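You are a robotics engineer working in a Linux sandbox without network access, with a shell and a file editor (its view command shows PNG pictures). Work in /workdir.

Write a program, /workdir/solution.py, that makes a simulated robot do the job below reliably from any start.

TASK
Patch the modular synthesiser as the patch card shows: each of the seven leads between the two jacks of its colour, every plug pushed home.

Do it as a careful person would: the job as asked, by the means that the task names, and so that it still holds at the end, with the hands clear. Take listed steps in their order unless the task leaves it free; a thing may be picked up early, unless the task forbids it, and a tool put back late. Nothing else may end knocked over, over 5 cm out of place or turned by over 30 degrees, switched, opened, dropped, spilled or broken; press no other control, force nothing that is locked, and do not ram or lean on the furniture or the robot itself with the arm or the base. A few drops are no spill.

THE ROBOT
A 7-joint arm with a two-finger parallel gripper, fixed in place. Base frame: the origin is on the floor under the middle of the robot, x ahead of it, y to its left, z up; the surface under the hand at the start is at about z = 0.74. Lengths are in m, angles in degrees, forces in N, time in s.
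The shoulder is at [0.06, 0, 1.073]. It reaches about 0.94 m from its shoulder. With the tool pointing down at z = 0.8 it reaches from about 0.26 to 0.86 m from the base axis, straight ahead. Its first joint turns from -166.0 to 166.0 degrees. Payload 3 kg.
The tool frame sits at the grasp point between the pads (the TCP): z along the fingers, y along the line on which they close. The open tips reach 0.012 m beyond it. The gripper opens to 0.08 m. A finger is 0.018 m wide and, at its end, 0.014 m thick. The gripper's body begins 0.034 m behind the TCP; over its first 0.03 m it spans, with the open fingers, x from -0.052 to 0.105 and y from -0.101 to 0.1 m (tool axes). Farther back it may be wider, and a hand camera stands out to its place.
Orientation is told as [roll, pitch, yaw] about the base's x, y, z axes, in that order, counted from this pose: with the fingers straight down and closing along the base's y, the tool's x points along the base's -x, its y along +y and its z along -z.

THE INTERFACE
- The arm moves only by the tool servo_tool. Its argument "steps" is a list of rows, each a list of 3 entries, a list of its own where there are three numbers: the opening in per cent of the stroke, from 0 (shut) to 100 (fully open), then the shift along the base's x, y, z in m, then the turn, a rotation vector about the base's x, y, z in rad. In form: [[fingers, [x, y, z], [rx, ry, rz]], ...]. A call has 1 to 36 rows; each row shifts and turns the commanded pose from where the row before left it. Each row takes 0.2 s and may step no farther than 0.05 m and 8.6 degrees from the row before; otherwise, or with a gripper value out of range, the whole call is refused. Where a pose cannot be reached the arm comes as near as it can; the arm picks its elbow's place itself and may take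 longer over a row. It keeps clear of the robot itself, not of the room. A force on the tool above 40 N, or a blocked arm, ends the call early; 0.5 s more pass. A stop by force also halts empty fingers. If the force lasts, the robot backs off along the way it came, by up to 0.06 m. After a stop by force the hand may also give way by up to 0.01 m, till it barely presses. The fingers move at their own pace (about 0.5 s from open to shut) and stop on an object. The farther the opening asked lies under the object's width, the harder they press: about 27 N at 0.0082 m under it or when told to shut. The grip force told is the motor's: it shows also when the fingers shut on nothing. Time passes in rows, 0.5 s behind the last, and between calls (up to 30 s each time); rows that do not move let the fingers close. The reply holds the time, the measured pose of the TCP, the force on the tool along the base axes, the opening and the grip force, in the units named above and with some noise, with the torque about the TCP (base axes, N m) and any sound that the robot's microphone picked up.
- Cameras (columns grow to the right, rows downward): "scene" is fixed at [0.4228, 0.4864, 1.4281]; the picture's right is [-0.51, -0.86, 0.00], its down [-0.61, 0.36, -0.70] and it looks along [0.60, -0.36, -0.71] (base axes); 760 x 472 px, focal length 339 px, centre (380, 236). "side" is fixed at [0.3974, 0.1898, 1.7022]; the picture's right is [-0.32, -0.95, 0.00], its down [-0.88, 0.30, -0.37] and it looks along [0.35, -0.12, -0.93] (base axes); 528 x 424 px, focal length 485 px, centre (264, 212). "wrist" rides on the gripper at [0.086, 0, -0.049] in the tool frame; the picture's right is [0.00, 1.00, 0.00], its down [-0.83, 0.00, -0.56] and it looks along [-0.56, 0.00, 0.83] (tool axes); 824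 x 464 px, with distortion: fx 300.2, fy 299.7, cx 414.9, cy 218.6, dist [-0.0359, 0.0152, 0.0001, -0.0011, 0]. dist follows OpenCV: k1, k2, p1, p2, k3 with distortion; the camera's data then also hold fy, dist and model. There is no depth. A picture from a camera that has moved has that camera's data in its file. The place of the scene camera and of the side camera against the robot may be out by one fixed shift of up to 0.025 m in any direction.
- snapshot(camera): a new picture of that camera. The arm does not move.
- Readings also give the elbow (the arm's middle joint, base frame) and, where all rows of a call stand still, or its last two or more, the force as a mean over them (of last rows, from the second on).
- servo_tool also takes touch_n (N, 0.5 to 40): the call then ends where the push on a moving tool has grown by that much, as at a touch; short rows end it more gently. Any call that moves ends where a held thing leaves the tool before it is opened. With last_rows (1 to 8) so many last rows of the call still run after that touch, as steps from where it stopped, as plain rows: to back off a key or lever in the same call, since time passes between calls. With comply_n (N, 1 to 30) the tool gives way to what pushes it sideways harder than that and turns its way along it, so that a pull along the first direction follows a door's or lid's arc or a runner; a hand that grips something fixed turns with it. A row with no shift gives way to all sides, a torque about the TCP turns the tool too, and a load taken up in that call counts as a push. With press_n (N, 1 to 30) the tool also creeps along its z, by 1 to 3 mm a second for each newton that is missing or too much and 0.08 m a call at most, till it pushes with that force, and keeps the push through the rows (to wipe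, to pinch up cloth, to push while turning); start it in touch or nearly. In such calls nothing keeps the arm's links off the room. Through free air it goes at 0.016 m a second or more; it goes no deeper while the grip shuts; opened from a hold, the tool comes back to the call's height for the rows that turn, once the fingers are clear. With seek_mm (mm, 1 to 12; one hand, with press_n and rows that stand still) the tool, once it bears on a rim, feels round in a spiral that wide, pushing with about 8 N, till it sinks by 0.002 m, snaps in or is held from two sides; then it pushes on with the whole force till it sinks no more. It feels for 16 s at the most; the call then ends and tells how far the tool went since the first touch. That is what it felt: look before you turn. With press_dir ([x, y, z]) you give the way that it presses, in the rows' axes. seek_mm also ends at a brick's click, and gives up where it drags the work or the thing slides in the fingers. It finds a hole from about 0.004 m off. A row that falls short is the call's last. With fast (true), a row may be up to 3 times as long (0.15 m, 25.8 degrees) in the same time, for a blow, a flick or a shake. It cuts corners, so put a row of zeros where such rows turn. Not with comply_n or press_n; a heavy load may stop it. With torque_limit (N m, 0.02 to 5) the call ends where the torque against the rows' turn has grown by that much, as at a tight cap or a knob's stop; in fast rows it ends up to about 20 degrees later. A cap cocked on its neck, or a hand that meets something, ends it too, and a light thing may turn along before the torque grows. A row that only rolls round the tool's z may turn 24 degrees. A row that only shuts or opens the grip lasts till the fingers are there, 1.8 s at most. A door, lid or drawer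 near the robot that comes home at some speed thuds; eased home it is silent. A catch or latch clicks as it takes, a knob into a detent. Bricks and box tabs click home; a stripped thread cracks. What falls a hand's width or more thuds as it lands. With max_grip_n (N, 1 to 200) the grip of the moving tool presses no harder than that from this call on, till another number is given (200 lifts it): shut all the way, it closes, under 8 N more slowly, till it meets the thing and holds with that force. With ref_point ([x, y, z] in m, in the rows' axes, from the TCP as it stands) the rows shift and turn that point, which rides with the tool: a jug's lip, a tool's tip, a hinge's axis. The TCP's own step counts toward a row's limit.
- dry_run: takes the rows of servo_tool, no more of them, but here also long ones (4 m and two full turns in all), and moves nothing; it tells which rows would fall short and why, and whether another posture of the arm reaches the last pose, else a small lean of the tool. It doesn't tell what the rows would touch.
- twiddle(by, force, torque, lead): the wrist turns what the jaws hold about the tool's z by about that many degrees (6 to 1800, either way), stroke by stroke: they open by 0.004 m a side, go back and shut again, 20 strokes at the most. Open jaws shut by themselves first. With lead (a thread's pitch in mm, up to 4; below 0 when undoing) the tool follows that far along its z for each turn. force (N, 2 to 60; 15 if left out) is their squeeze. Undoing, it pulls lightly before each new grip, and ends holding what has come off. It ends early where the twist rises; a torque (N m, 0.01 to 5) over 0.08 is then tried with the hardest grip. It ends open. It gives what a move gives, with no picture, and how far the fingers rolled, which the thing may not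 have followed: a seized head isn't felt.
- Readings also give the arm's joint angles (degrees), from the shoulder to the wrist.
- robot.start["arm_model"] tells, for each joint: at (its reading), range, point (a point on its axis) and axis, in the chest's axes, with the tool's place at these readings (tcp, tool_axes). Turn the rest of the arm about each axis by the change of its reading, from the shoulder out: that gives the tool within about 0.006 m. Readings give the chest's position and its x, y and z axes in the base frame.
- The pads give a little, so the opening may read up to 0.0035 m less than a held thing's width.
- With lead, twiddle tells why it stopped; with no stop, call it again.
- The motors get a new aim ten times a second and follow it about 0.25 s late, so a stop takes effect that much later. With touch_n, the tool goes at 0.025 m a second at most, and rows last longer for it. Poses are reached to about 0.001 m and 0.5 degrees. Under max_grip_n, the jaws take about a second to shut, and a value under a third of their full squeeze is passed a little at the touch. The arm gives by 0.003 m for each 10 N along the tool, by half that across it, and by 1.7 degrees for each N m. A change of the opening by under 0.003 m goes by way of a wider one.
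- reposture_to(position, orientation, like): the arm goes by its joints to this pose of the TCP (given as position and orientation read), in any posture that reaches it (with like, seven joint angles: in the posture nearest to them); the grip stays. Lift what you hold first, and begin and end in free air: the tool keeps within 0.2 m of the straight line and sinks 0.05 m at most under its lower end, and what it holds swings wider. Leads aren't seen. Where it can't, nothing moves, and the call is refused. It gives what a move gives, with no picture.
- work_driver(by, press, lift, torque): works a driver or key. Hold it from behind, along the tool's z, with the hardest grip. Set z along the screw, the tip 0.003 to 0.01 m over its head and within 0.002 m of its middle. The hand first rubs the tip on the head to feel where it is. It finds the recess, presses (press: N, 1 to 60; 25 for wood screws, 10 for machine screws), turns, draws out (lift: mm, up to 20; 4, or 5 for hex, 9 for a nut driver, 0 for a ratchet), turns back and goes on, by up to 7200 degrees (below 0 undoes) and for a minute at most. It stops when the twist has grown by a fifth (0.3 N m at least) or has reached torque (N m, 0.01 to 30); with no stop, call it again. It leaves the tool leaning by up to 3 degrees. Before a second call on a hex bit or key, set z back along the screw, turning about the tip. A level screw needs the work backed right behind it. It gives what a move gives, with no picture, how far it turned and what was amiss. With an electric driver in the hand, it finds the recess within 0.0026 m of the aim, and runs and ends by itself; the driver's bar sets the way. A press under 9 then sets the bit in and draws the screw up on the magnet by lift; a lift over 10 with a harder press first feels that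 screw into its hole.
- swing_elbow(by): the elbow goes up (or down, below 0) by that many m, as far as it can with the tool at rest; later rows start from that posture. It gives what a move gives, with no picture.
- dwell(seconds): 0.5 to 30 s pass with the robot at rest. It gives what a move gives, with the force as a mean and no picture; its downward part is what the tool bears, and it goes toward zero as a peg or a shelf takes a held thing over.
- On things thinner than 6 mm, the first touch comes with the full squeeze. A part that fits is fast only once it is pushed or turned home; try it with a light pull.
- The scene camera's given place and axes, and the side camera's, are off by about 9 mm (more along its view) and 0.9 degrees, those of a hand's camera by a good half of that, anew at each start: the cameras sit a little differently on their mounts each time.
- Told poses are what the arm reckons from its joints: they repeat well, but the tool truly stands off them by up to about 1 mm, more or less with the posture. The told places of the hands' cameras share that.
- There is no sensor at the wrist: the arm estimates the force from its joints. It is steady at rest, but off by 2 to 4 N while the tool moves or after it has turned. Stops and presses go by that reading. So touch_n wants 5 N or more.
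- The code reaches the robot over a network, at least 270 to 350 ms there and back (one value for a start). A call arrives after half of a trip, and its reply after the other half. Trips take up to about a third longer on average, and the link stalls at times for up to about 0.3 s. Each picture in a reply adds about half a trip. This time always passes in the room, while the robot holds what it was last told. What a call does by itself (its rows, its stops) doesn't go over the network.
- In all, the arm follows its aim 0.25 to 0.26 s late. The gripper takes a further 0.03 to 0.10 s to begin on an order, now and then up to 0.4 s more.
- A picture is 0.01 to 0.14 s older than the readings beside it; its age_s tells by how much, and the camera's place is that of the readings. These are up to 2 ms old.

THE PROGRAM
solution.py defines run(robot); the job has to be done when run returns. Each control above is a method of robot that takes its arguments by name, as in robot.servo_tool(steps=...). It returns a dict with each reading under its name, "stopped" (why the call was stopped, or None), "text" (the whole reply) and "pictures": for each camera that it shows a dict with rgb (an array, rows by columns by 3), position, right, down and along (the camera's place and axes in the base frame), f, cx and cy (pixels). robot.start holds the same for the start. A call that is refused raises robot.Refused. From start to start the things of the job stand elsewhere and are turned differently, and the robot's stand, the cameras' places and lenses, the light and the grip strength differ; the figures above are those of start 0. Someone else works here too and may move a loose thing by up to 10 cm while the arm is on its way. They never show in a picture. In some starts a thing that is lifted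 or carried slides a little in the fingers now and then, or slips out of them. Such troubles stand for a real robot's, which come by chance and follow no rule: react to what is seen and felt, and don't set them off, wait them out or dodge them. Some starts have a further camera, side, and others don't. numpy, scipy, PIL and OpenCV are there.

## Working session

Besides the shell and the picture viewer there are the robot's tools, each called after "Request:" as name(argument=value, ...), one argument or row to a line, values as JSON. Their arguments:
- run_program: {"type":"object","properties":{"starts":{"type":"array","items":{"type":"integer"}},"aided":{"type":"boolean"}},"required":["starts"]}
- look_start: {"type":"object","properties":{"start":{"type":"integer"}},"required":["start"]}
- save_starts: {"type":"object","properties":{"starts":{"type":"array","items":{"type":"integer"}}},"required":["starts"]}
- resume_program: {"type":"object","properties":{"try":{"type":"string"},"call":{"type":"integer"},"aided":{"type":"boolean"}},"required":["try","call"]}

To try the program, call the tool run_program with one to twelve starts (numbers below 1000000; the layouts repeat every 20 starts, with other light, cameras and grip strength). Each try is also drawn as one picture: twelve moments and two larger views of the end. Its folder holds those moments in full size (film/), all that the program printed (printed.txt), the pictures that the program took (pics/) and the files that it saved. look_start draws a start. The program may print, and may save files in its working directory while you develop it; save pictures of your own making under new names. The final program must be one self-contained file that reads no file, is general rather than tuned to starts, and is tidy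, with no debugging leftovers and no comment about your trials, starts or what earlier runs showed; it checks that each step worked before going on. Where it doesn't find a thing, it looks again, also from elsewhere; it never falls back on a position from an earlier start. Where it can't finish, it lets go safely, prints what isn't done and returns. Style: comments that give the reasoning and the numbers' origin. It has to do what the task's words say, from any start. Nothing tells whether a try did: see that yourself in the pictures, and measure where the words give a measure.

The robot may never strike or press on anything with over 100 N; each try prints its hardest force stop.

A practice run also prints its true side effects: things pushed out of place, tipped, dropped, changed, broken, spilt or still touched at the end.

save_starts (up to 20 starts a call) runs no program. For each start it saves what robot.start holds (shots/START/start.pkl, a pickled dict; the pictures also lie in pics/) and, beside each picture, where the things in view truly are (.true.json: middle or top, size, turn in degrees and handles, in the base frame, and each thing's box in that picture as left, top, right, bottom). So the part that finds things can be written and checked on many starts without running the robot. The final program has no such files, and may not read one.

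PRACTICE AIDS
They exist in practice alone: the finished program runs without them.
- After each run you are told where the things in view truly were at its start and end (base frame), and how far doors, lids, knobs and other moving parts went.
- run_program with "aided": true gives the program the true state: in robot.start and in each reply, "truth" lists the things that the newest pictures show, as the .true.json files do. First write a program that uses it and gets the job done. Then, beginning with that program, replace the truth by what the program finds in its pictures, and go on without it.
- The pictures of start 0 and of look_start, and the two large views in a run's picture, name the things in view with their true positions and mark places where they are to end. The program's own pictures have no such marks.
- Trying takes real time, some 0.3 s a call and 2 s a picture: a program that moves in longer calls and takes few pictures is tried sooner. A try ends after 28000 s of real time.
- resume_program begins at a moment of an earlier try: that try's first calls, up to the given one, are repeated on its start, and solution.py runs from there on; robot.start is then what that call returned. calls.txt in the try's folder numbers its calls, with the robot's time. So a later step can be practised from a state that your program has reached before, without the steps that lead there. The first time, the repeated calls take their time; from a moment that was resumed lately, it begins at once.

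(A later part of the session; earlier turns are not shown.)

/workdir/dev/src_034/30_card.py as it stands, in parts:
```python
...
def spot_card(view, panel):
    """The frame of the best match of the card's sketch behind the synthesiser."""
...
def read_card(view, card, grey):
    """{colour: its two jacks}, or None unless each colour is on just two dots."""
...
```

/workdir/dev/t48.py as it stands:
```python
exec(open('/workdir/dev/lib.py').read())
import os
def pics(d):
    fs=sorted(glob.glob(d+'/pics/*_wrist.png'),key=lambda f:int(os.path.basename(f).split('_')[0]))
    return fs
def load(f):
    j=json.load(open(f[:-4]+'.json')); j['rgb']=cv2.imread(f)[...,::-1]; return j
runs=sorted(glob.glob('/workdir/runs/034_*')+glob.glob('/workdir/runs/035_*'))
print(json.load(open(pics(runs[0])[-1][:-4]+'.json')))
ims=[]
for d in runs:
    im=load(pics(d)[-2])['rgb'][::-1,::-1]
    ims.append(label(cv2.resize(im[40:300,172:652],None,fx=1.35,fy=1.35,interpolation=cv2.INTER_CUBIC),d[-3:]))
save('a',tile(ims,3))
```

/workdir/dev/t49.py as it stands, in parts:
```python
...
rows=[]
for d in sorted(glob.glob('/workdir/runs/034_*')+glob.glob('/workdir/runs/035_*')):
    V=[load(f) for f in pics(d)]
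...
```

Request:
run_program(
  starts=[220,222,225,226,229,230,231,233,234,235,236,238],
)

```text
start 220: the program ran to its end; ended at 1330 s after 713 calls; force stops 0; side effects: none; picture: runs/036_start220/film.png
truly, at the start (base frame, m): red modular lead middle [0.846, 0.308, 0.743]; red patch plug middle [0.843, 0.199, 0.745], turned 166.0 degrees; red patch plug middle [0.884, 0.206, 0.745], turned 171.0 degrees; blue modular lead middle [0.76, 0.361, 0.743]; blue patch plug middle [0.731, 0.257, 0.745], turned 5.0 degrees; blue patch plug middle [0.772, 0.253, 0.745], turned 155.0 degrees; pink modular lead middle [0.652, 0.361, 0.743]; pink patch plug middle [0.61, 0.261, 0.745], turned -1.0 degrees; pink patch plug middle [0.651, 0.252, 0.745], turned 148.0 degrees; yellow modular lead middle [0.504, 0.236, 0.743]; yellow patch plug middle [0.448, 0.144, 0.745], turned -10.0 degrees; yellow patch plug middle [0.487, 0.129, 0.745], turned 45.0 degrees; green modular lead middle [0.798, -0.346, 0.743]; green patch plug middle [0.772, -0.241, 0.745], turned 170.0 degrees; green patch plug middle [0.814, -0.239, 0.745], turned 28.0 degrees; orange modular lead middle [0.694, -0.343, 0.743]
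truly, at the end (base frame, m): red modular lead middle [0.696, 0.127, 0.819]; red patch plug middle [0.625, 0.153, 0.801], turned -122.0 degrees; red patch plug middle [0.683, 0.051, 0.801], turned 158.0 degrees; blue modular lead middle [0.715, 0.061, 0.832]; blue patch plug middle [0.65, 0.044, 0.801], turned -123.0 degrees; blue patch plug middle [0.696, -0.003, 0.801], turned -150.0 degrees; pink modular lead middle [0.75, -0.085, 0.848]; pink patch plug middle [0.727, -0.14, 0.801], turned -177.0 degrees; pink patch plug middle [0.681, -0.093, 0.801], turned -162.0 degrees; yellow modular lead middle [0.707, 0.089, 0.819]; yellow patch plug middle [0.638, 0.098, 0.801], turned -150.0 degrees; yellow patch plug middle [0.689, 0.024, 0.801], turned -176.0 degrees; green modular lead middle [0.717, 0.045, 0.842]; green patch plug middle [0.644, 0.071, 0.801], turned 29.0 degrees; green patch plug middle [0.702, -0.031, 0.801], turned -7.0 degrees; orange modular lead middle [0.702, 0.046, 0.856]
All seven leads are patched as the card shows, and every plug is home.

start 222: the program ran to its end; ended at 2190 s after 1170 calls; force stops 0; side effects: none; picture: runs/036_start222/film.png
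truly, at the start (base frame, m): red modular lead middle [0.76, 0.265, 0.743]; red patch plug middle [0.734, 0.159, 0.745], turned 154.0 degrees; red patch plug middle [0.776, 0.157, 0.745], turned 158.0 degrees; blue modular lead middle [0.647, 0.258, 0.743]; blue patch plug middle [0.652, 0.15, 0.745], turned 24.0 degrees; blue patch plug middle [0.693, 0.16, 0.745], turned 174.0 degrees; pink modular lead middle [0.514, 0.215, 0.743]; pink patch plug middle [0.473, 0.114, 0.745], turned -1.0 degrees; pink patch plug middle [0.514, 0.107, 0.745], turned 149.0 degrees; yellow modular lead middle [0.375, 0.202, 0.743]; yellow patch plug middle [0.383, 0.094, 0.745], turned 26.0 degrees; yellow patch plug middle [0.424, 0.105, 0.745], turned 80.0 degrees; green modular lead middle [0.731, -0.475, 0.743]; green patch plug middle [0.702, -0.37, 0.745], turned 171.0 degrees; green patch plug middle [0.744, -0.367, 0.745], turned 29.0 degrees; orange modular lead middle [0.634, -0.453, 0.743]
truly, at the end (base frame, m): red modular lead middle [0.659, 0.034, 0.838]; red patch plug middle [0.591, 0.057, 0.801], turned -48.0 degrees; red patch plug middle [0.646, -0.047, 0.801], turned -1.0 degrees; blue modular lead middle [0.684, -0.054, 0.836]; blue patch plug middle [0.612, -0.053, 0.801], turned -133.0 degrees; blue patch plug middle [0.656, -0.102, 0.801], turned -151.0 degrees; pink modular lead middle [0.721, -0.199, 0.823]; pink patch plug middle [0.684, -0.239, 0.801], turned -168.0 degrees; pink patch plug middle [0.639, -0.191, 0.801], turned 175.0 degrees; yellow modular lead middle [0.674, -0.008, 0.847]; yellow patch plug middle [0.651, -0.074, 0.801], turned 173.0 degrees; yellow patch plug middle [0.601, 0.002, 0.801], turned 176.0 degrees; green modular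 lead middle [0.679, -0.054, 0.854]; green patch plug middle [0.607, -0.026, 0.801], turned 1.0 degrees; green patch plug middle [0.662, -0.129, 0.801], turned -15.0 degrees; orange modular lead middle [0.629, -0.051, 0.877]
All seven leads are patched as the card shows, and every plug is home.

start 225: the program ran to its end; ended at 1033 s after 571 calls; force stops 0; side effects: none; picture: runs/036_start225/film.png
truly, at the start (base frame, m): red modular lead middle [0.795, 0.332, 0.743]; red patch plug middle [0.746, 0.235, 0.745], turned 141.0 degrees; red patch plug middle [0.786, 0.223, 0.745], turned 145.0 degrees; blue modular lead middle [0.651, 0.313, 0.743]; blue patch plug middle [0.651, 0.205, 0.745], turned 21.0 degrees; blue patch plug middle [0.692, 0.213, 0.745], turned 171.0 degrees; pink modular lead middle [0.516, 0.248, 0.743]; pink patch plug middle [0.49, 0.143, 0.745], turned 7.0 degrees; pink patch plug middle [0.532, 0.14, 0.745], turned 157.0 degrees; yellow modular lead middle [0.409, 0.268, 0.743]; yellow patch plug middle [0.406, 0.16, 0.745], turned 20.0 degrees; yellow patch plug middle [0.447, 0.166, 0.745], turned 74.0 degrees; green modular lead middle [0.768, -0.384, 0.743]; green patch plug middle [0.739, -0.28, 0.745], turned 172.0 degrees; green patch plug middle [0.78, -0.276, 0.745], turned 30.0 degrees; orange modular lead middle [0.62, -0.398, 0.743]
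truly, at the end (base frame, m): red modular lead middle [0.621, 0.104, 0.855]; red patch plug middle [0.617, 0.127, 0.801], turned -147.0 degrees; red patch plug middle [0.642, 0.012, 0.801], turned -62.0 degrees; blue modular lead middle [0.638, -0.06, 0.822]; blue patch plug middle [0.608, 0.015, 0.801], turned -158.0 degrees; blue patch plug middle [0.638, -0.043, 0.801], turned -28.0 degrees; pink modular lead middle [0.658, -0.125, 0.848]; pink patch plug middle [0.598, -0.125, 0.801], turned 176.0 degrees; pink patch plug middle [0.627, -0.183, 0.801], turned -116.0 degrees; yellow modular lead middle [0.678, 0.045, 0.845]; yellow patch plug middle [0.64, -0.015, 0.801], turned 149.0 degrees; yellow patch plug middle [0.612, 0.071, 0.801], turned -179.0 degrees; green modular lead middle [0.672, -0.009, 0.854]; green patch plug middle [0.61, 0.043, 0.801], turned -7.0 degrees; green patch plug middle [0.636, -0.071, 0.802], turned 66.0 degrees; orange modular lead middle [0.629, 0.001, 0.871]
All seven leads are patched as the card shows, and every plug is home.

start 226: the program ran to its end; ended at 1402 s after 758 calls; force stops 0; side effects: none; picture: runs/036_start226/film.png
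truly, at the start (base frame, m): red modular lead middle [0.815, 0.291, 0.743]; red patch plug middle [0.788, 0.186, 0.745], turned 153.0 degrees; red patch plug middle [0.829, 0.183, 0.745], turned 158.0 degrees; blue modular lead middle [0.736, 0.277, 0.743]; blue patch plug middle [0.7, 0.174, 0.745], turned 2.0 degrees; blue patch plug middle [0.741, 0.168, 0.745], turned 151.0 degrees; pink modular lead middle [0.573, 0.211, 0.743]; pink patch plug middle [0.528, 0.112, 0.745], turned -3.0 degrees; pink patch plug middle [0.569, 0.102, 0.745], turned 147.0 degrees; yellow modular lead middle [0.405, 0.214, 0.743]; yellow patch plug middle [0.431, 0.108, 0.745], turned 35.0 degrees; yellow patch plug middle [0.469, 0.126, 0.745], turned 89.0 degrees; green modular lead middle [0.744, -0.413, 0.745]; green patch plug middle [0.795, -0.315, 0.745], turned -38.0 degrees; green patch plug middle [0.827, -0.344, 0.745], turned -41.0 degrees; orange modular lead middle [0.721, -0.421, 0.745]
truly, at the end (base frame, m): red modular lead middle [0.711, 0.026, 0.831]; red patch plug middle [0.695, -0.047, 0.801], turned 178.0 degrees; red patch plug middle [0.638, 0.055, 0.801], turned -165.0 degrees; blue modular lead middle [0.737, -0.061, 0.84]; blue patch plug middle [0.662, -0.054, 0.801], turned -133.0 degrees; blue patch plug middle [0.707, -0.102, 0.801], turned -137.0 degrees; pink modular lead middle [0.737, -0.251, 0.811]; pink patch plug middle [0.691, -0.191, 0.801], turned -154.0 degrees; pink patch plug middle [0.737, -0.238, 0.801], turned 6.0 degrees; yellow modular lead middle [0.725, -0.01, 0.841]; yellow patch plug middle [0.701, -0.074, 0.801], turned 153.0 degrees; yellow patch plug middle [0.65, 0.0, 0.801], turned -155.0 degrees; green modular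 lead middle [0.734, -0.058, 0.854]; green patch plug middle [0.656, -0.027, 0.801], turned 125.0 degrees; green patch plug middle [0.713, -0.129, 0.801], turned -5.0 degrees; orange modular lead middle [0.697, -0.063, 0.857]
All seven leads are patched as the card shows, and every plug is home.

start 229: the program ran to its end; ended at 1226 s after 670 calls; force stops 0; side effects: none; picture: runs/036_start229/film.png
truly, at the start (base frame, m): red modular lead middle [0.802, 0.306, 0.743]; red patch plug middle [0.79, 0.199, 0.745], turned 84.0 degrees; red patch plug middle [0.832, 0.2, 0.745], turned 172.0 degrees; blue modular lead middle [0.755, 0.399, 0.743]; blue patch plug middle [0.713, 0.296, 0.745], turned 7.0 degrees; blue patch plug middle [0.745, 0.297, 0.745], turned 71.0 degrees; pink modular lead middle [0.664, 0.358, 0.743]; pink patch plug middle [0.624, 0.257, 0.745], turned 0.0 degrees; pink patch plug middle [0.666, 0.249, 0.745], turned 149.0 degrees; yellow modular lead middle [0.487, 0.312, 0.743]; yellow patch plug middle [0.441, 0.214, 0.745], turned -3.0 degrees; yellow patch plug middle [0.482, 0.204, 0.745], turned 51.0 degrees; green modular lead middle [0.769, -0.353, 0.743]; green patch plug middle [0.746, -0.247, 0.745], turned 168.0 degrees; green patch plug middle [0.788, -0.246, 0.745], turned 25.0 degrees; orange modular lead middle [0.835, -0.251, 0.743]
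truly, at the end (base frame, m): red modular lead middle [0.69, 0.116, 0.825]; red patch plug middle [0.633, 0.177, 0.801], turned -163.0 degrees; red patch plug middle [0.649, 0.061, 0.801], turned -49.0 degrees; blue modular lead middle [0.652, -0.001, 0.825]; blue patch plug middle [0.615, 0.066, 0.801], turned -144.0 degrees; blue patch plug middle [0.64, 0.006, 0.801], turned -13.0 degrees; pink modular lead middle [0.663, -0.104, 0.851]; pink patch plug middle [0.619, -0.133, 0.801], turned 179.0 degrees; pink patch plug middle [0.594, -0.072, 0.801], turned 178.0 degrees; yellow modular lead middle [0.687, 0.087, 0.83]; yellow patch plug middle [0.624, 0.121, 0.801], turned -170.0 degrees; yellow patch plug middle [0.645, 0.033, 0.801], turned 167.0 degrees; green modular lead middle [0.679, 0.043, 0.851]; green patch plug middle [0.62, 0.094, 0.801], turned 21.0 degrees; green patch plug middle [0.636, -0.022, 0.801], turned -24.0 degrees; orange modular lead middle [0.667, 0.049, 0.862]
All seven leads are patched as the card shows, and every plug is home.

start 230: the program ran to its end; ended at 1200 s after 650 calls; force stops 0; side effects: none; picture: runs/036_start230/film.png
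truly, at the start (base frame, m): red modular lead middle [0.782, -0.239, 0.743]; red patch plug middle [0.709, -0.324, 0.745], turned 108.0 degrees; red patch plug middle [0.748, -0.336, 0.745], turned 151.0 degrees; blue modular lead middle [0.789, -0.15, 0.744]; blue patch plug middle [0.706, -0.219, 0.745], turned -41.0 degrees; blue patch plug middle [0.733, -0.243, 0.745], turned -41.0 degrees; pink modular lead middle [0.766, -0.095, 0.743]; pink patch plug middle [0.662, -0.141, 0.745], turned 1.0 degrees; pink patch plug middle [0.69, -0.16, 0.745], turned -49.0 degrees; yellow modular lead middle [0.637, -0.021, 0.743]; yellow patch plug middle [0.557, -0.095, 0.745], turned -26.0 degrees; yellow patch plug middle [0.591, -0.12, 0.745], turned 29.0 degrees; green modular lead middle [0.422, -0.718, 0.743]; green patch plug middle [0.508, -0.653, 0.745], turned 103.0 degrees; green patch plug middle [0.527, -0.69, 0.745], turned -40.0 degrees; orange modular lead middle [0.258, -0.619, 0.743]
truly, at the end (base frame, m): red modular lead middle [0.586, -0.274, 0.826]; red patch plug middle [0.579, -0.203, 0.801], turned 148.0 degrees; red patch plug middle [0.524, -0.306, 0.801], turned -51.0 degrees; blue modular lead middle [0.467, -0.359, 0.824]; blue patch plug middle [0.485, -0.346, 0.801], turned -53.0 degrees; pink modular lead middle [0.386, -0.39, 0.809]; pink patch plug middle [0.401, -0.381, 0.801], turned 67.0 degrees; pink patch plug middle [0.386, -0.445, 0.801], turned -89.0 degrees; yellow modular lead middle [0.564, -0.313, 0.834]; yellow patch plug middle [0.539, -0.243, 0.801], turned 146.0 degrees; yellow patch plug middle [0.504, -0.326, 0.801], turned -62.0 degrees; green modular lead middle [0.537, -0.332, 0.857]; green patch plug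 middle [0.52, -0.262, 0.801], turned -29.0 degrees; green patch plug middle [0.465, -0.366, 0.801], turned -80.0 degrees; orange modular lead middle [0.524, -0.321, 0.862]; orange patch plug middle [0.559, -0.223, 0.801], turned -36.0 degrees
All seven leads are patched as the card shows, and every plug is home.

start 231: the program ran to its end; ended at 1214 s after 644 calls; force stops 0; side effects: none; picture: runs/036_start231/film.png
truly, at the start (base frame, m): red modular lead middle [0.805, 0.28, 0.744]; red patch plug middle [0.825, 0.179, 0.745], turned -156.0 degrees; red patch plug middle [0.869, 0.187, 0.745], turned -154.0 degrees; blue modular lead middle [0.796, 0.332, 0.744]; blue patch plug middle [0.741, 0.237, 0.745], turned -70.0 degrees; blue patch plug middle [0.777, 0.228, 0.745], turned -69.0 degrees; pink modular lead middle [0.696, 0.332, 0.743]; pink patch plug middle [0.65, 0.233, 0.745], turned -4.0 degrees; pink patch plug middle [0.69, 0.223, 0.745], turned 146.0 degrees; yellow modular lead middle [0.435, 0.249, 0.743]; yellow patch plug middle [0.446, 0.141, 0.745], turned 28.0 degrees; yellow patch plug middle [0.486, 0.154, 0.745], turned 82.0 degrees; green modular lead middle [0.776, -0.369, 0.743]; green patch plug middle [0.754, -0.262, 0.745], turned 167.0 degrees; green patch plug middle [0.796, -0.262, 0.745], turned 25.0 degrees; orange modular lead middle [0.624, -0.381, 0.743]
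truly, at the end (base frame, m): red modular lead middle [0.691, 0.073, 0.833]; red patch plug middle [0.653, 0.009, 0.801], turned 158.0 degrees; red patch plug middle [0.628, 0.123, 0.801], turned 172.0 degrees; blue modular lead middle [0.685, -0.024, 0.827]; blue patch plug middle [0.649, -0.047, 0.801], turned 169.0 degrees; blue patch plug middle [0.619, 0.011, 0.801], turned 170.0 degrees; pink modular lead middle [0.646, -0.196, 0.814]; pink patch plug middle [0.608, -0.128, 0.801], turned -148.0 degrees; pink patch plug middle [0.638, -0.187, 0.801], turned -9.0 degrees; yellow modular lead middle [0.692, 0.037, 0.843]; yellow patch plug middle [0.651, -0.019, 0.801], turned 145.0 degrees; yellow patch plug middle [0.624, 0.067, 0.801], turned 180.0 degrees; green modular lead middle [0.685, -0.009, 0.852]; green patch plug middle [0.621, 0.039, 0.801], turned 10.0 degrees; green patch plug middle [0.646, -0.075, 0.801], turned 13.0 degrees; orange modular lead middle [0.668, -0.002, 0.861]
All seven leads are patched as the card shows, and every plug is home.

start 233: the program ran to its end; ended at 1167 s after 646 calls; force stops 0; side effects: none; picture: runs/036_start233/film.png
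truly, at the start (base frame, m): red modular lead middle [0.806, 0.334, 0.743]; red patch plug middle [0.787, 0.227, 0.745], turned 158.0 degrees; red patch plug middle [0.829, 0.228, 0.745], turned 162.0 degrees; blue modular lead middle [0.723, 0.353, 0.743]; blue patch plug middle [0.702, 0.247, 0.745], turned 10.0 degrees; blue patch plug middle [0.744, 0.247, 0.745], turned 160.0 degrees; pink modular lead middle [0.619, 0.393, 0.743]; pink patch plug middle [0.608, 0.285, 0.745], turned 15.0 degrees; pink patch plug middle [0.649, 0.289, 0.745], turned 165.0 degrees; yellow modular lead middle [0.492, 0.325, 0.743]; yellow patch plug middle [0.522, 0.22, 0.745], turned 37.0 degrees; yellow patch plug middle [0.559, 0.239, 0.745], turned 92.0 degrees; green modular lead middle [0.784, -0.348, 0.745]; green patch plug middle [0.825, -0.242, 0.745], turned 142.0 degrees; green patch plug middle [0.862, -0.277, 0.745], turned -30.0 degrees; orange modular lead middle [0.753, -0.351, 0.743]
truly, at the end (base frame, m): red modular lead middle [0.707, 0.114, 0.822]; red patch plug middle [0.647, 0.17, 0.801], turned -163.0 degrees; red patch plug middle [0.666, 0.055, 0.801], turned -39.0 degrees; blue modular lead middle [0.696, 0.037, 0.847]; blue patch plug middle [0.658, -0.001, 0.801], turned -47.0 degrees; blue patch plug middle [0.632, 0.06, 0.801], turned 10.0 degrees; pink modular lead middle [0.68, -0.112, 0.843]; pink patch plug middle [0.613, -0.079, 0.801], turned -156.0 degrees; pink patch plug middle [0.639, -0.139, 0.801], turned 180.0 degrees; yellow modular lead middle [0.705, 0.081, 0.839]; yellow patch plug middle [0.64, 0.115, 0.801], turned -173.0 degrees; yellow patch plug middle [0.662, 0.027, 0.801], turned -77.0 degrees; green modular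 lead middle [0.695, 0.035, 0.86]; green patch plug middle [0.636, 0.087, 0.802], turned 15.0 degrees; green patch plug middle [0.654, -0.028, 0.801], turned -24.0 degrees; orange modular lead middle [0.678, 0.043, 0.862]
All seven leads are patched as the card shows, and every plug is home.

start 234: the program ran to its end; ended at 1311 s after 693 calls; force stops 1, the hardest at 40 N; side effects: none; picture: runs/036_start234/film.png
truly, at the start (base frame, m): red modular lead middle [0.834, 0.249, 0.743]; red patch plug middle [0.806, 0.144, 0.745], turned 153.0 degrees; red patch plug middle [0.848, 0.141, 0.745], turned 158.0 degrees; blue modular lead middle [0.744, 0.304, 0.743]; blue patch plug middle [0.733, 0.196, 0.745], turned 16.0 degrees; blue patch plug middle [0.775, 0.2, 0.745], turned 166.0 degrees; pink modular lead middle [0.553, 0.203, 0.743]; pink patch plug middle [0.502, 0.107, 0.745], turned -7.0 degrees; pink patch plug middle [0.542, 0.095, 0.745], turned 143.0 degrees; yellow modular lead middle [0.626, 0.334, 0.742]; yellow patch plug middle [0.613, 0.226, 0.745], turned 9.0 degrees; yellow patch plug middle [0.655, 0.229, 0.745], turned 175.0 degrees; green modular lead middle [0.763, -0.435, 0.743]; green patch plug middle [0.768, -0.327, 0.745], turned 153.0 degrees; green patch plug middle [0.809, -0.337, 0.745], turned 10.0 degrees; orange modular lead middle [0.689, -0.474, 0.743]
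truly, at the end (base frame, m): red modular lead middle [0.715, 0.012, 0.82]; red patch plug middle [0.649, 0.063, 0.801], turned -139.0 degrees; red patch plug middle [0.692, -0.045, 0.801], turned 162.0 degrees; blue modular lead middle [0.734, -0.059, 0.849]; blue patch plug middle [0.697, -0.101, 0.801], turned -168.0 degrees; blue patch plug middle [0.659, -0.049, 0.801], turned -166.0 degrees; pink modular lead middle [0.731, -0.24, 0.833]; pink patch plug middle [0.671, -0.188, 0.801], turned -150.0 degrees; pink patch plug middle [0.71, -0.24, 0.801], turned -165.0 degrees; yellow modular lead middle [0.726, -0.016, 0.834]; yellow patch plug middle [0.695, -0.073, 0.801], turned 162.0 degrees; yellow patch plug middle [0.654, 0.007, 0.801], turned 180.0 degrees; green modular lead middle [0.726, -0.057, 0.849]; green patch plug middle [0.656, -0.021, 0.801], turned 25.0 degrees; green patch plug middle [0.7, -0.129, 0.801], turned -9.0 degrees; orange modular lead middle [0.707, -0.055, 0.86]
All seven leads are patched as the card shows, and every plug is home.

start 235: the program ran to its end; ended at 1139 s after 610 calls; force stops 0; side effects: none; picture: runs/036_start235/film.png
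truly, at the start (base frame, m): red modular lead middle [0.871, -0.175, 0.743]; red patch plug middle [0.819, -0.27, 0.745], turned 139.0 degrees; red patch plug middle [0.859, -0.283, 0.745], turned 144.0 degrees; blue modular lead middle [0.803, -0.119, 0.743]; blue patch plug middle [0.732, -0.202, 0.745], turned -94.0 degrees; blue patch plug middle [0.769, -0.223, 0.745], turned 142.0 degrees; pink modular lead middle [0.765, -0.117, 0.744]; pink patch plug middle [0.656, -0.132, 0.745], turned -71.0 degrees; pink patch plug middle [0.672, -0.17, 0.745], turned -70.0 degrees; yellow modular lead middle [0.638, -0.023, 0.743]; yellow patch plug middle [0.548, -0.084, 0.745], turned -34.0 degrees; yellow patch plug middle [0.578, -0.114, 0.745], turned 20.0 degrees; green modular lead middle [0.401, -0.694, 0.743]; green patch plug middle [0.441, -0.593, 0.745], turned 134.0 degrees; green patch plug middle [0.476, -0.616, 0.745], turned -8.0 degrees; orange modular lead middle [0.276, -0.61, 0.743]
truly, at the end (base frame, m): red modular lead middle [0.588, -0.223, 0.842]; red patch plug middle [0.6, -0.22, 0.801], turned -178.0 degrees; red patch plug middle [0.552, -0.326, 0.801], turned -133.0 degrees; blue modular lead middle [0.57, -0.364, 0.833]; blue patch plug middle [0.515, -0.369, 0.801], turned 137.0 degrees; blue patch plug middle [0.526, -0.304, 0.801], turned 144.0 degrees; pink modular lead middle [0.453, -0.49, 0.833]; pink patch plug middle [0.434, -0.41, 0.801], turned -24.0 degrees; pink patch plug middle [0.423, -0.474, 0.801], turned -130.0 degrees; yellow modular lead middle [0.596, -0.322, 0.821]; yellow patch plug middle [0.563, -0.262, 0.801], turned 150.0 degrees; yellow patch plug middle [0.533, -0.348, 0.801], turned 112.0 degrees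; green modular lead middle [0.566, -0.36, 0.846]; green patch plug middle [0.545, -0.283, 0.801], turned -38.0 degrees; green patch plug middle [0.497, -0.39, 0.801], turned -45.0 degrees; orange modular lead middle [0.559, -0.344, 0.857]
All seven leads are patched as the card shows, and every plug is home.

start 236: the program ran to its end; ended at 1222 s after 636 calls; force stops 0; side effects: none; picture: runs/036_start236/film.png
truly, at the start (base frame, m): red modular lead middle [0.81, -0.379, 0.743]; red patch plug middle [0.722, -0.444, 0.745], turned 110.0 degrees; red patch plug middle [0.753, -0.472, 0.745], turned 117.0 degrees; blue modular lead middle [0.702, -0.393, 0.743]; blue patch plug middle [0.601, -0.434, 0.745], turned -47.0 degrees; blue patch plug middle [0.624, -0.469, 0.745], turned 105.0 degrees; pink modular lead middle [0.655, -0.217, 0.743]; pink patch plug middle [0.554, -0.256, 0.745], turned -48.0 degrees; pink patch plug middle [0.576, -0.291, 0.745], turned 102.0 degrees; yellow modular lead middle [0.546, -0.08, 0.743]; yellow patch plug middle [0.498, -0.177, 0.745], turned -5.0 degrees; yellow patch plug middle [0.538, -0.188, 0.745], turned 49.0 degrees; green modular lead middle [0.296, -0.733, 0.743]; green patch plug middle [0.371, -0.657, 0.745], turned 92.0 degrees; green patch plug middle [0.397, -0.69, 0.745], turned 47.0 degrees; orange modular lead middle [0.2, -0.745, 0.743]
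truly, at the end (base frame, m): red modular lead middle [0.506, -0.391, 0.823]; red patch plug middle [0.505, -0.324, 0.801], turned 164.0 degrees; red patch plug middle [0.433, -0.417, 0.801], turned -165.0 degrees; blue modular lead middle [0.433, -0.456, 0.832]; blue patch plug middle [0.387, -0.449, 0.801], turned -131.0 degrees; blue patch plug middle [0.414, -0.389, 0.801], turned -26.0 degrees; pink modular lead middle [0.327, -0.539, 0.855]; pink patch plug middle [0.273, -0.529, 0.801], turned 117.0 degrees; pink patch plug middle [0.299, -0.469, 0.801], turned 138.0 degrees; yellow modular lead middle [0.458, -0.438, 0.826]; yellow patch plug middle [0.46, -0.357, 0.801], turned 153.0 degrees; yellow patch plug middle [0.41, -0.433, 0.801], turned 123.0 degrees; green modular lead middle [0.439, -0.452, 0.845]; green patch plug middle [0.437, -0.373, 0.801], turned -31.0 degrees; green patch plug middle [0.365, -0.465, 0.801], turned -70.0 degrees; orange modular lead middle [0.445, -0.446, 0.849]
All seven leads are patched as the card shows, and every plug is home.

start 238: the program ran to its end; ended at 1640 s after 825 calls; force stops 0; side effects: none; picture: runs/036_start238/film.png
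truly, at the start (base frame, m): red modular lead middle [0.737, 0.332, 0.743]; red patch plug middle [0.74, 0.223, 0.745], turned 63.0 degrees; red patch plug middle [0.781, 0.232, 0.745], turned 146.0 degrees; blue modular lead middle [0.763, 0.247, 0.744]; blue patch plug middle [0.734, 0.147, 0.745], turned 0.0 degrees; blue patch plug middle [0.776, 0.139, 0.745], turned 88.0 degrees; pink modular lead middle [0.653, 0.358, 0.743]; pink patch plug middle [0.604, 0.262, 0.745], turned -5.0 degrees; pink patch plug middle [0.644, 0.25, 0.745], turned 141.0 degrees; yellow modular lead middle [0.408, 0.258, 0.743]; yellow patch plug middle [0.427, 0.151, 0.745], turned 32.0 degrees; yellow patch plug middle [0.466, 0.166, 0.745], turned 86.0 degrees; green modular lead middle [0.715, -0.31, 0.743]; green patch plug middle [0.734, -0.203, 0.745], turned 145.0 degrees; green patch plug middle [0.773, -0.218, 0.745], turned 3.0 degrees; orange modular lead middle [0.619, -0.373, 0.743]
truly, at the end (base frame, m): red modular lead middle [0.646, 0.127, 0.827]; red patch plug middle [0.588, 0.179, 0.801], turned -4.0 degrees; red patch plug middle [0.613, 0.065, 0.801], turned -34.0 degrees; blue modular lead middle [0.643, 0.058, 0.838]; blue patch plug middle [0.579, 0.068, 0.801], turned -176.0 degrees; blue patch plug middle [0.608, 0.009, 0.801], turned 81.0 degrees; pink modular lead middle [0.636, -0.096, 0.85]; pink patch plug middle [0.567, -0.072, 0.801], turned 14.0 degrees; pink patch plug middle [0.597, -0.131, 0.801], turned -45.0 degrees; yellow modular lead middle [0.653, 0.091, 0.835]; yellow patch plug middle [0.584, 0.123, 0.801], turned -155.0 degrees; yellow patch plug middle [0.61, 0.037, 0.801], turned -167.0 degrees; green modular lead middle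 [0.638, 0.039, 0.84]; green patch plug middle [0.606, -0.019, 0.801], turned -169.0 degrees; green patch plug middle [0.581, 0.095, 0.801], turned -4.0 degrees; orange modular lead middle [0.635, 0.053, 0.855]
All seven leads are patched as the card shows, and every plug is home.
```

```bash
cd /workdir && cp solution.py dev/final_036.py && rm -rf dev/src_036 && cp -r dev/src dev/src_036 && sed -i "s#glob.glob('/workdir/runs/034_\*')+glob.glob('/workdir/runs/035_\*')#glob.glob('/workdir/runs/036_*')#" dev/t48.py dev/t49.py && cat dev/t49.py && python3 dev/t48.py | cut -c1-300; ls pics/a.png dev/pics/a.png 2>/dev/null
```

```text
exec(open('/workdir/dev/lib.py').read())
import os
def pics(d): return sorted(glob.glob(d+'/pics/*_wrist.png'),key=lambda f:int(os.path.basename(f).split('_')[0]))
def load(f):
    j=json.load(open(f[:-4]+'.json')); j['rgb']=cv2.imread(f)[...,::-1]; return View(j)
rows=[]
for d in sorted(glob.glob('/workdir/runs/036_*')):
    V=[load(f) for f in pics(d)]
    if 0 in [int(os.path.basename(f).split('_')[0]) for f in pics(d)[:1]]: V=V[1:]
    P=spot_panel(V[0])[1]; P,mount,counts=calibrate(V[1:5]+[V[0]],P)
    V=[v.mounted(mount) for v in V]; grey=measure_grey(V[1:5],P)
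    patch=read_card(V[5],spot_card(V[5],P),grey)
    c,Q=refit_panel(V[-3:],P)
    gaps={(j,k):standing_gap(V[-3:],Q.world(jack_point(j)),k,grey) for k,js in patch.items() for j in js}
    loc=np.array([P.local(v.camera.origin)/MM for v in V])
    checks=int((norm(loc-(-130,-230,170))<25).sum())
    print(d[-3:],'slide %.1f'%(jack_shift(P,Q)/MM),'checks',checks,'gaps',*['-' if g is None else '%.1f'%(g/MM) for g in gaps.values()])
    ims=[]
    for (j,k) in gaps:
        foot=Q.world(jack_point(j)); best=None
        for v in V[-3:]:
            up=Frame.facing(foot,bearing(foot-v.camera.origin),90)
            im=v.sample(up.world(Grid((-10*MM,10*MM),(-10*MM,22*MM),0.2*MM).points()+0.9*BARREL_RADIUS*UP))
            way=np.array(HUES[k]); h=hue(im[20:90,35:65])-grey
            sc=(norm(h-way)<0.45).mean()-norm(v.camera.origin-foot)*0.6
            if best is None or sc>best[0]: best=(sc,im)
        ims.append(np.clip(best[1]*1.3,0,255))
    ims[0]=label(ims[0],d[-3:]); rows+=ims
save('a',tile(rows,14))
{'position': [0.5073, -0.1639, 0.9619], 'right': [-0.3893, 0.9211, -0.0021], 'down': [0.6624, 0.2817, 0.6941], 'along': [0.6399, 0.2689, -0.7198], 'f': 300.2, 'cx': 414.9, 'cy': 218.6, 'fy': 299.7, 'dist': [-0.0359, 0.0152, 0.0001, -0.0011, 0], 'model': 'radial', 'age_s': 0.052}
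pics/a.png
```

View /workdir/pics/a.png

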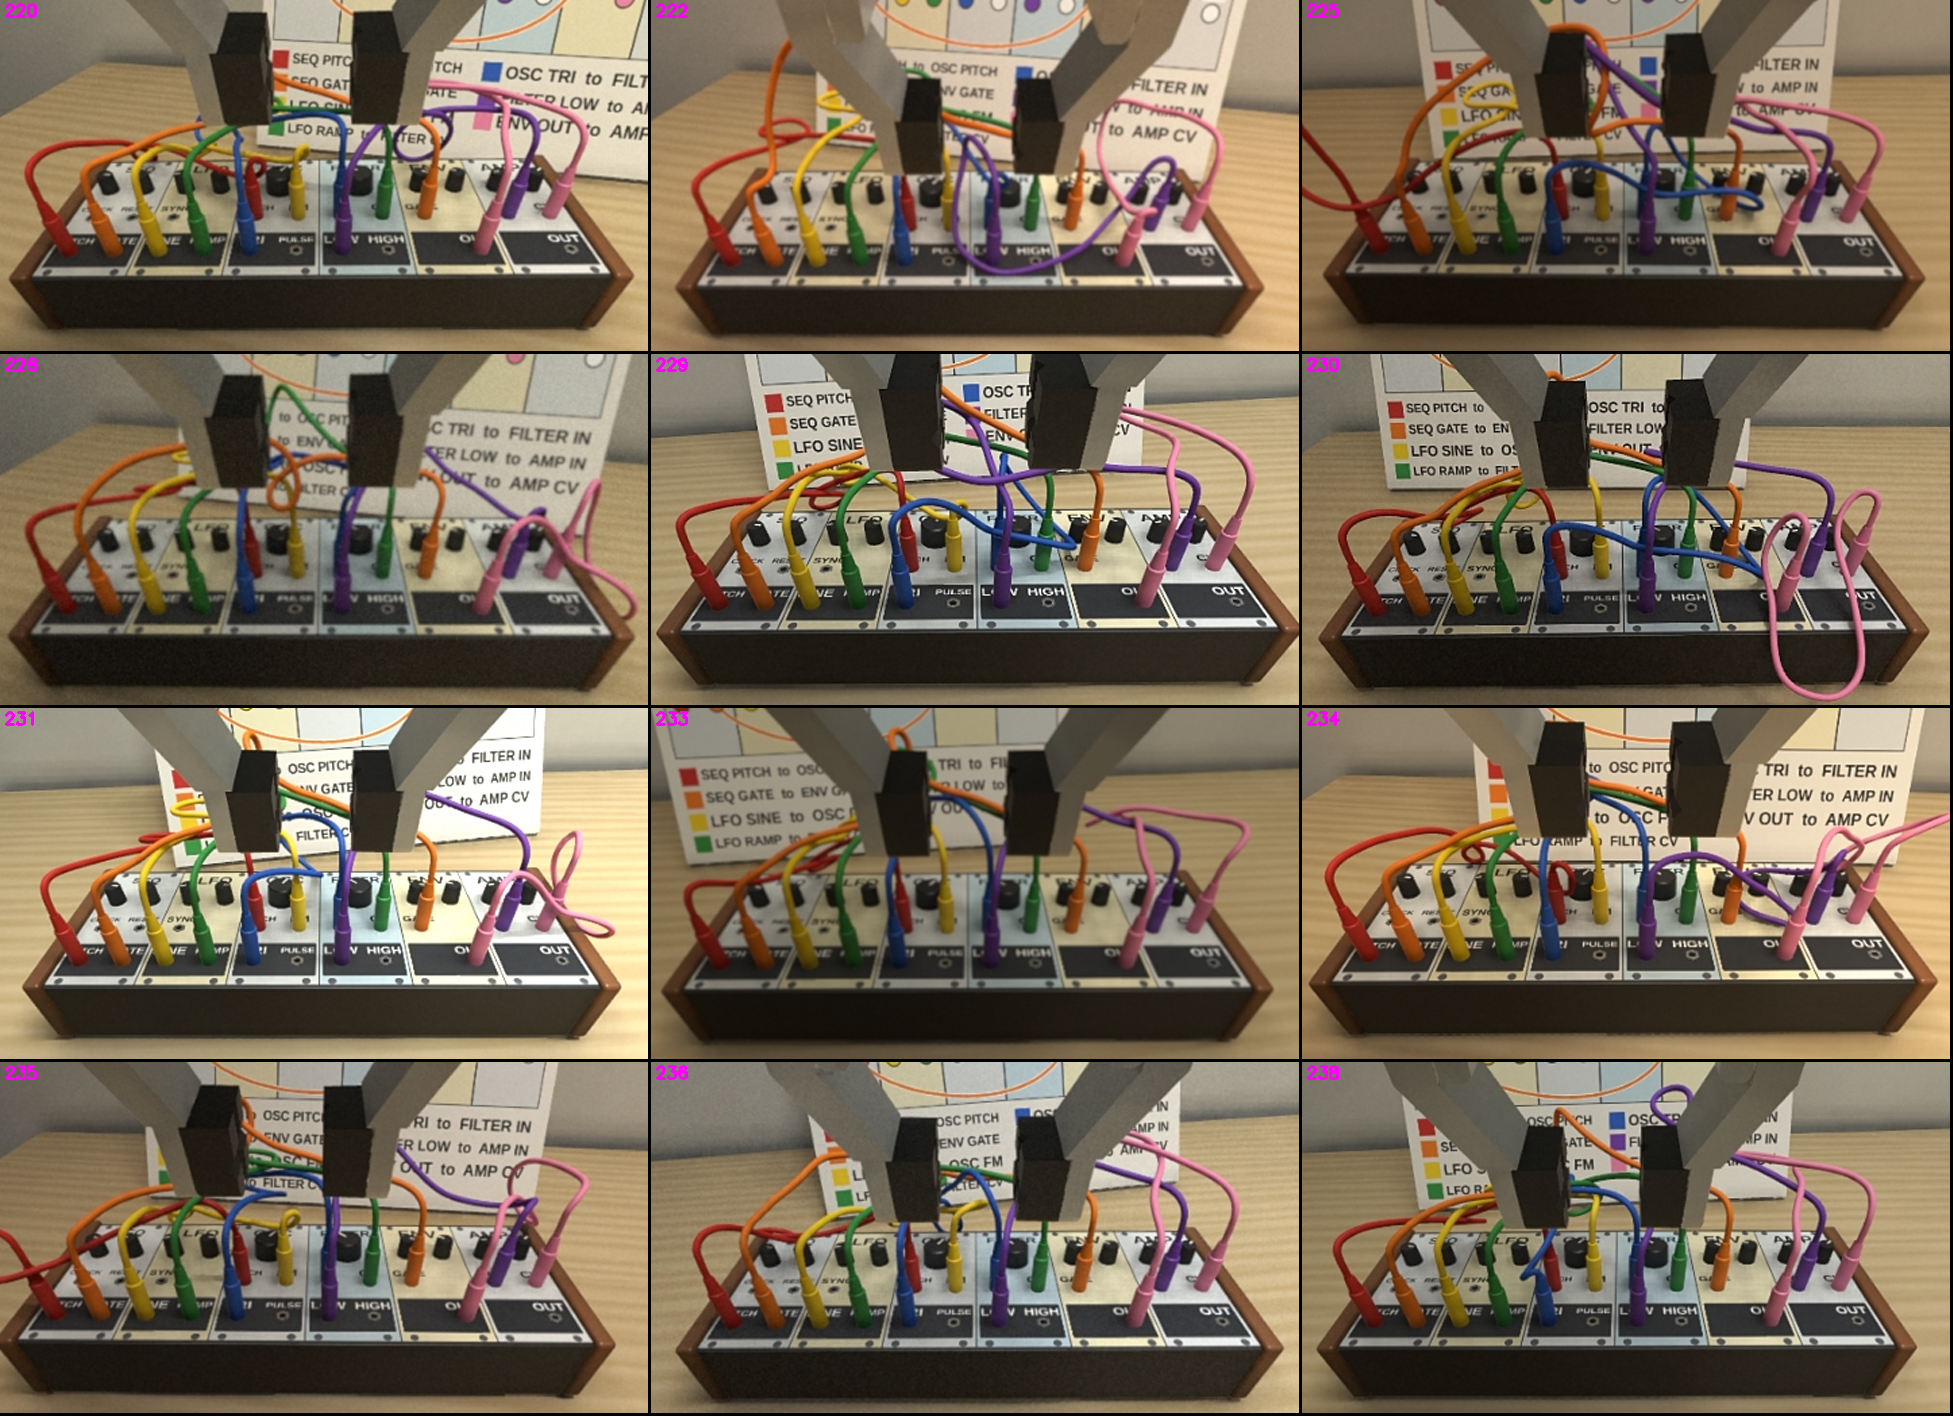

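```bash
cd /workdir && python3 - <<'EOF'
p='dev/t49.py'
s=open(p).read()
s=s.replace("""    patch=read_card(V[5],spot_card(V[5],P),grey)
""","""    patch=None
    for v in V[5:8]:
        try: patch=read_card(v,spot_card(v,P),grey)
        except Exception as e: patch=None
        if patch: break
""")
open(p,'w').write(s)
EOF
python3 dev/t49.py; grep -il "left the tool\|thud" runs/036_*/calls.txt runs/036_*/printed.txt; head -c 600 runs/036_start234/calls.txt; ls runs/036_start234
```

```text
220 slide 0.1 checks 1 gaps 0.5 -1.0 0.0 -1.0 0.0 -1.0 0.5 -0.5 0.5 -0.5 0.5 -0.5 0.5 -0.5
222 slide 0.4 checks 4 gaps 0.5 -1.0 1.0 -1.0 1.0 -1.0 1.5 -0.5 1.0 -0.5 1.0 -3.0 1.0 -0.5
225 slide 0.1 checks 2 gaps 0.5 -1.0 0.5 -1.0 0.5 -1.5 1.5 -1.0 0.5 -1.0 1.0 -0.5 1.0 -0.5
226 slide 0.1 checks 2 gaps 1.0 -1.0 0.0 -1.0 0.5 -1.0 1.0 -0.5 1.0 -0.5 1.0 -0.5 1.0 -0.5
229 slide 0.2 checks 1 gaps 0.5 -0.5 0.0 -0.5 0.5 -1.0 0.0 -0.5 0.0 -0.5 0.5 -0.5 0.5 0.0
230 slide 0.3 checks 1 gaps 0.0 -1.0 0.0 -0.5 0.0 -1.0 0.0 -0.5 0.5 -0.5 0.0 -0.5 0.5 -1.0
231 slide 0.3 checks 1 gaps 0.0 -0.5 0.0 -0.5 0.0 -1.0 0.0 -0.5 0.5 -0.5 0.5 -0.5 0.5 0.0
233 slide 0.1 checks 1 gaps 0.5 -1.0 0.0 -1.0 0.5 -1.5 0.5 0.0 0.5 -0.5 1.0 -0.5 1.0 -0.5
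234 slide 0.3 checks 1 gaps 0.0 -1.0 -0.5 -1.0 0.0 -1.5 0.0 -1.0 0.0 -0.5 0.0 -0.5 0.5 -0.5
235 slide 0.2 checks 2 gaps 0.0 -1.0 0.0 -1.0 0.0 -1.0 0.5 -0.5 0.5 -0.5 1.0 -0.5 0.5 -0.5
236 slide 0.4 checks 1 gaps 0.5 -1.0 0.0 -1.0 0.5 -1.0 0.5 -0.5 0.5 -0.5 0.5 -0.5 0.5 0.0
238 slide 0.2 checks 8 gaps 0.5 -1.0 0.0 -1.0 0.5 -1.0 0.5 -1.0 0.5 -0.5 0.5 -0.5 0.5 -0.5
1 4.0 s dry_run
2 6.0 s servo_tool
3 6.4 s snapshot
4 10.5 s servo_tool
5 10.8 s snapshot
6 13.2 s servo_tool
7 13.6 s snapshot
8 16.1 s servo_tool
9 16.4 s snapshot
10 18.8 s servo_tool
11 19.2 s snapshot
12 23.5 s servo_tool
13 23.9 s snapshot
14 28.1 s servo_tool
15 30.1 s servo_tool
16 30.4 s snapshot
17 32.4 s servo_tool
18 32.8 s snapshot
19 35.5 s servo_tool
20 35.9 s snapshot
21 38.7 s servo_tool
22 39.1 s snapshot
23 41.4 s servo_tool
24 41.8 s snapshot
25 45.3 s servo_tool
26 45.7 s snapshot
27 49.0 s servo_tool
28 49.5 s snapshot
29 50.8 s dry_run
30 53.8 s servo_tool
31 54.2 s snapcalls.txt
film
film.png
pics
printed.txt
solution.py
```

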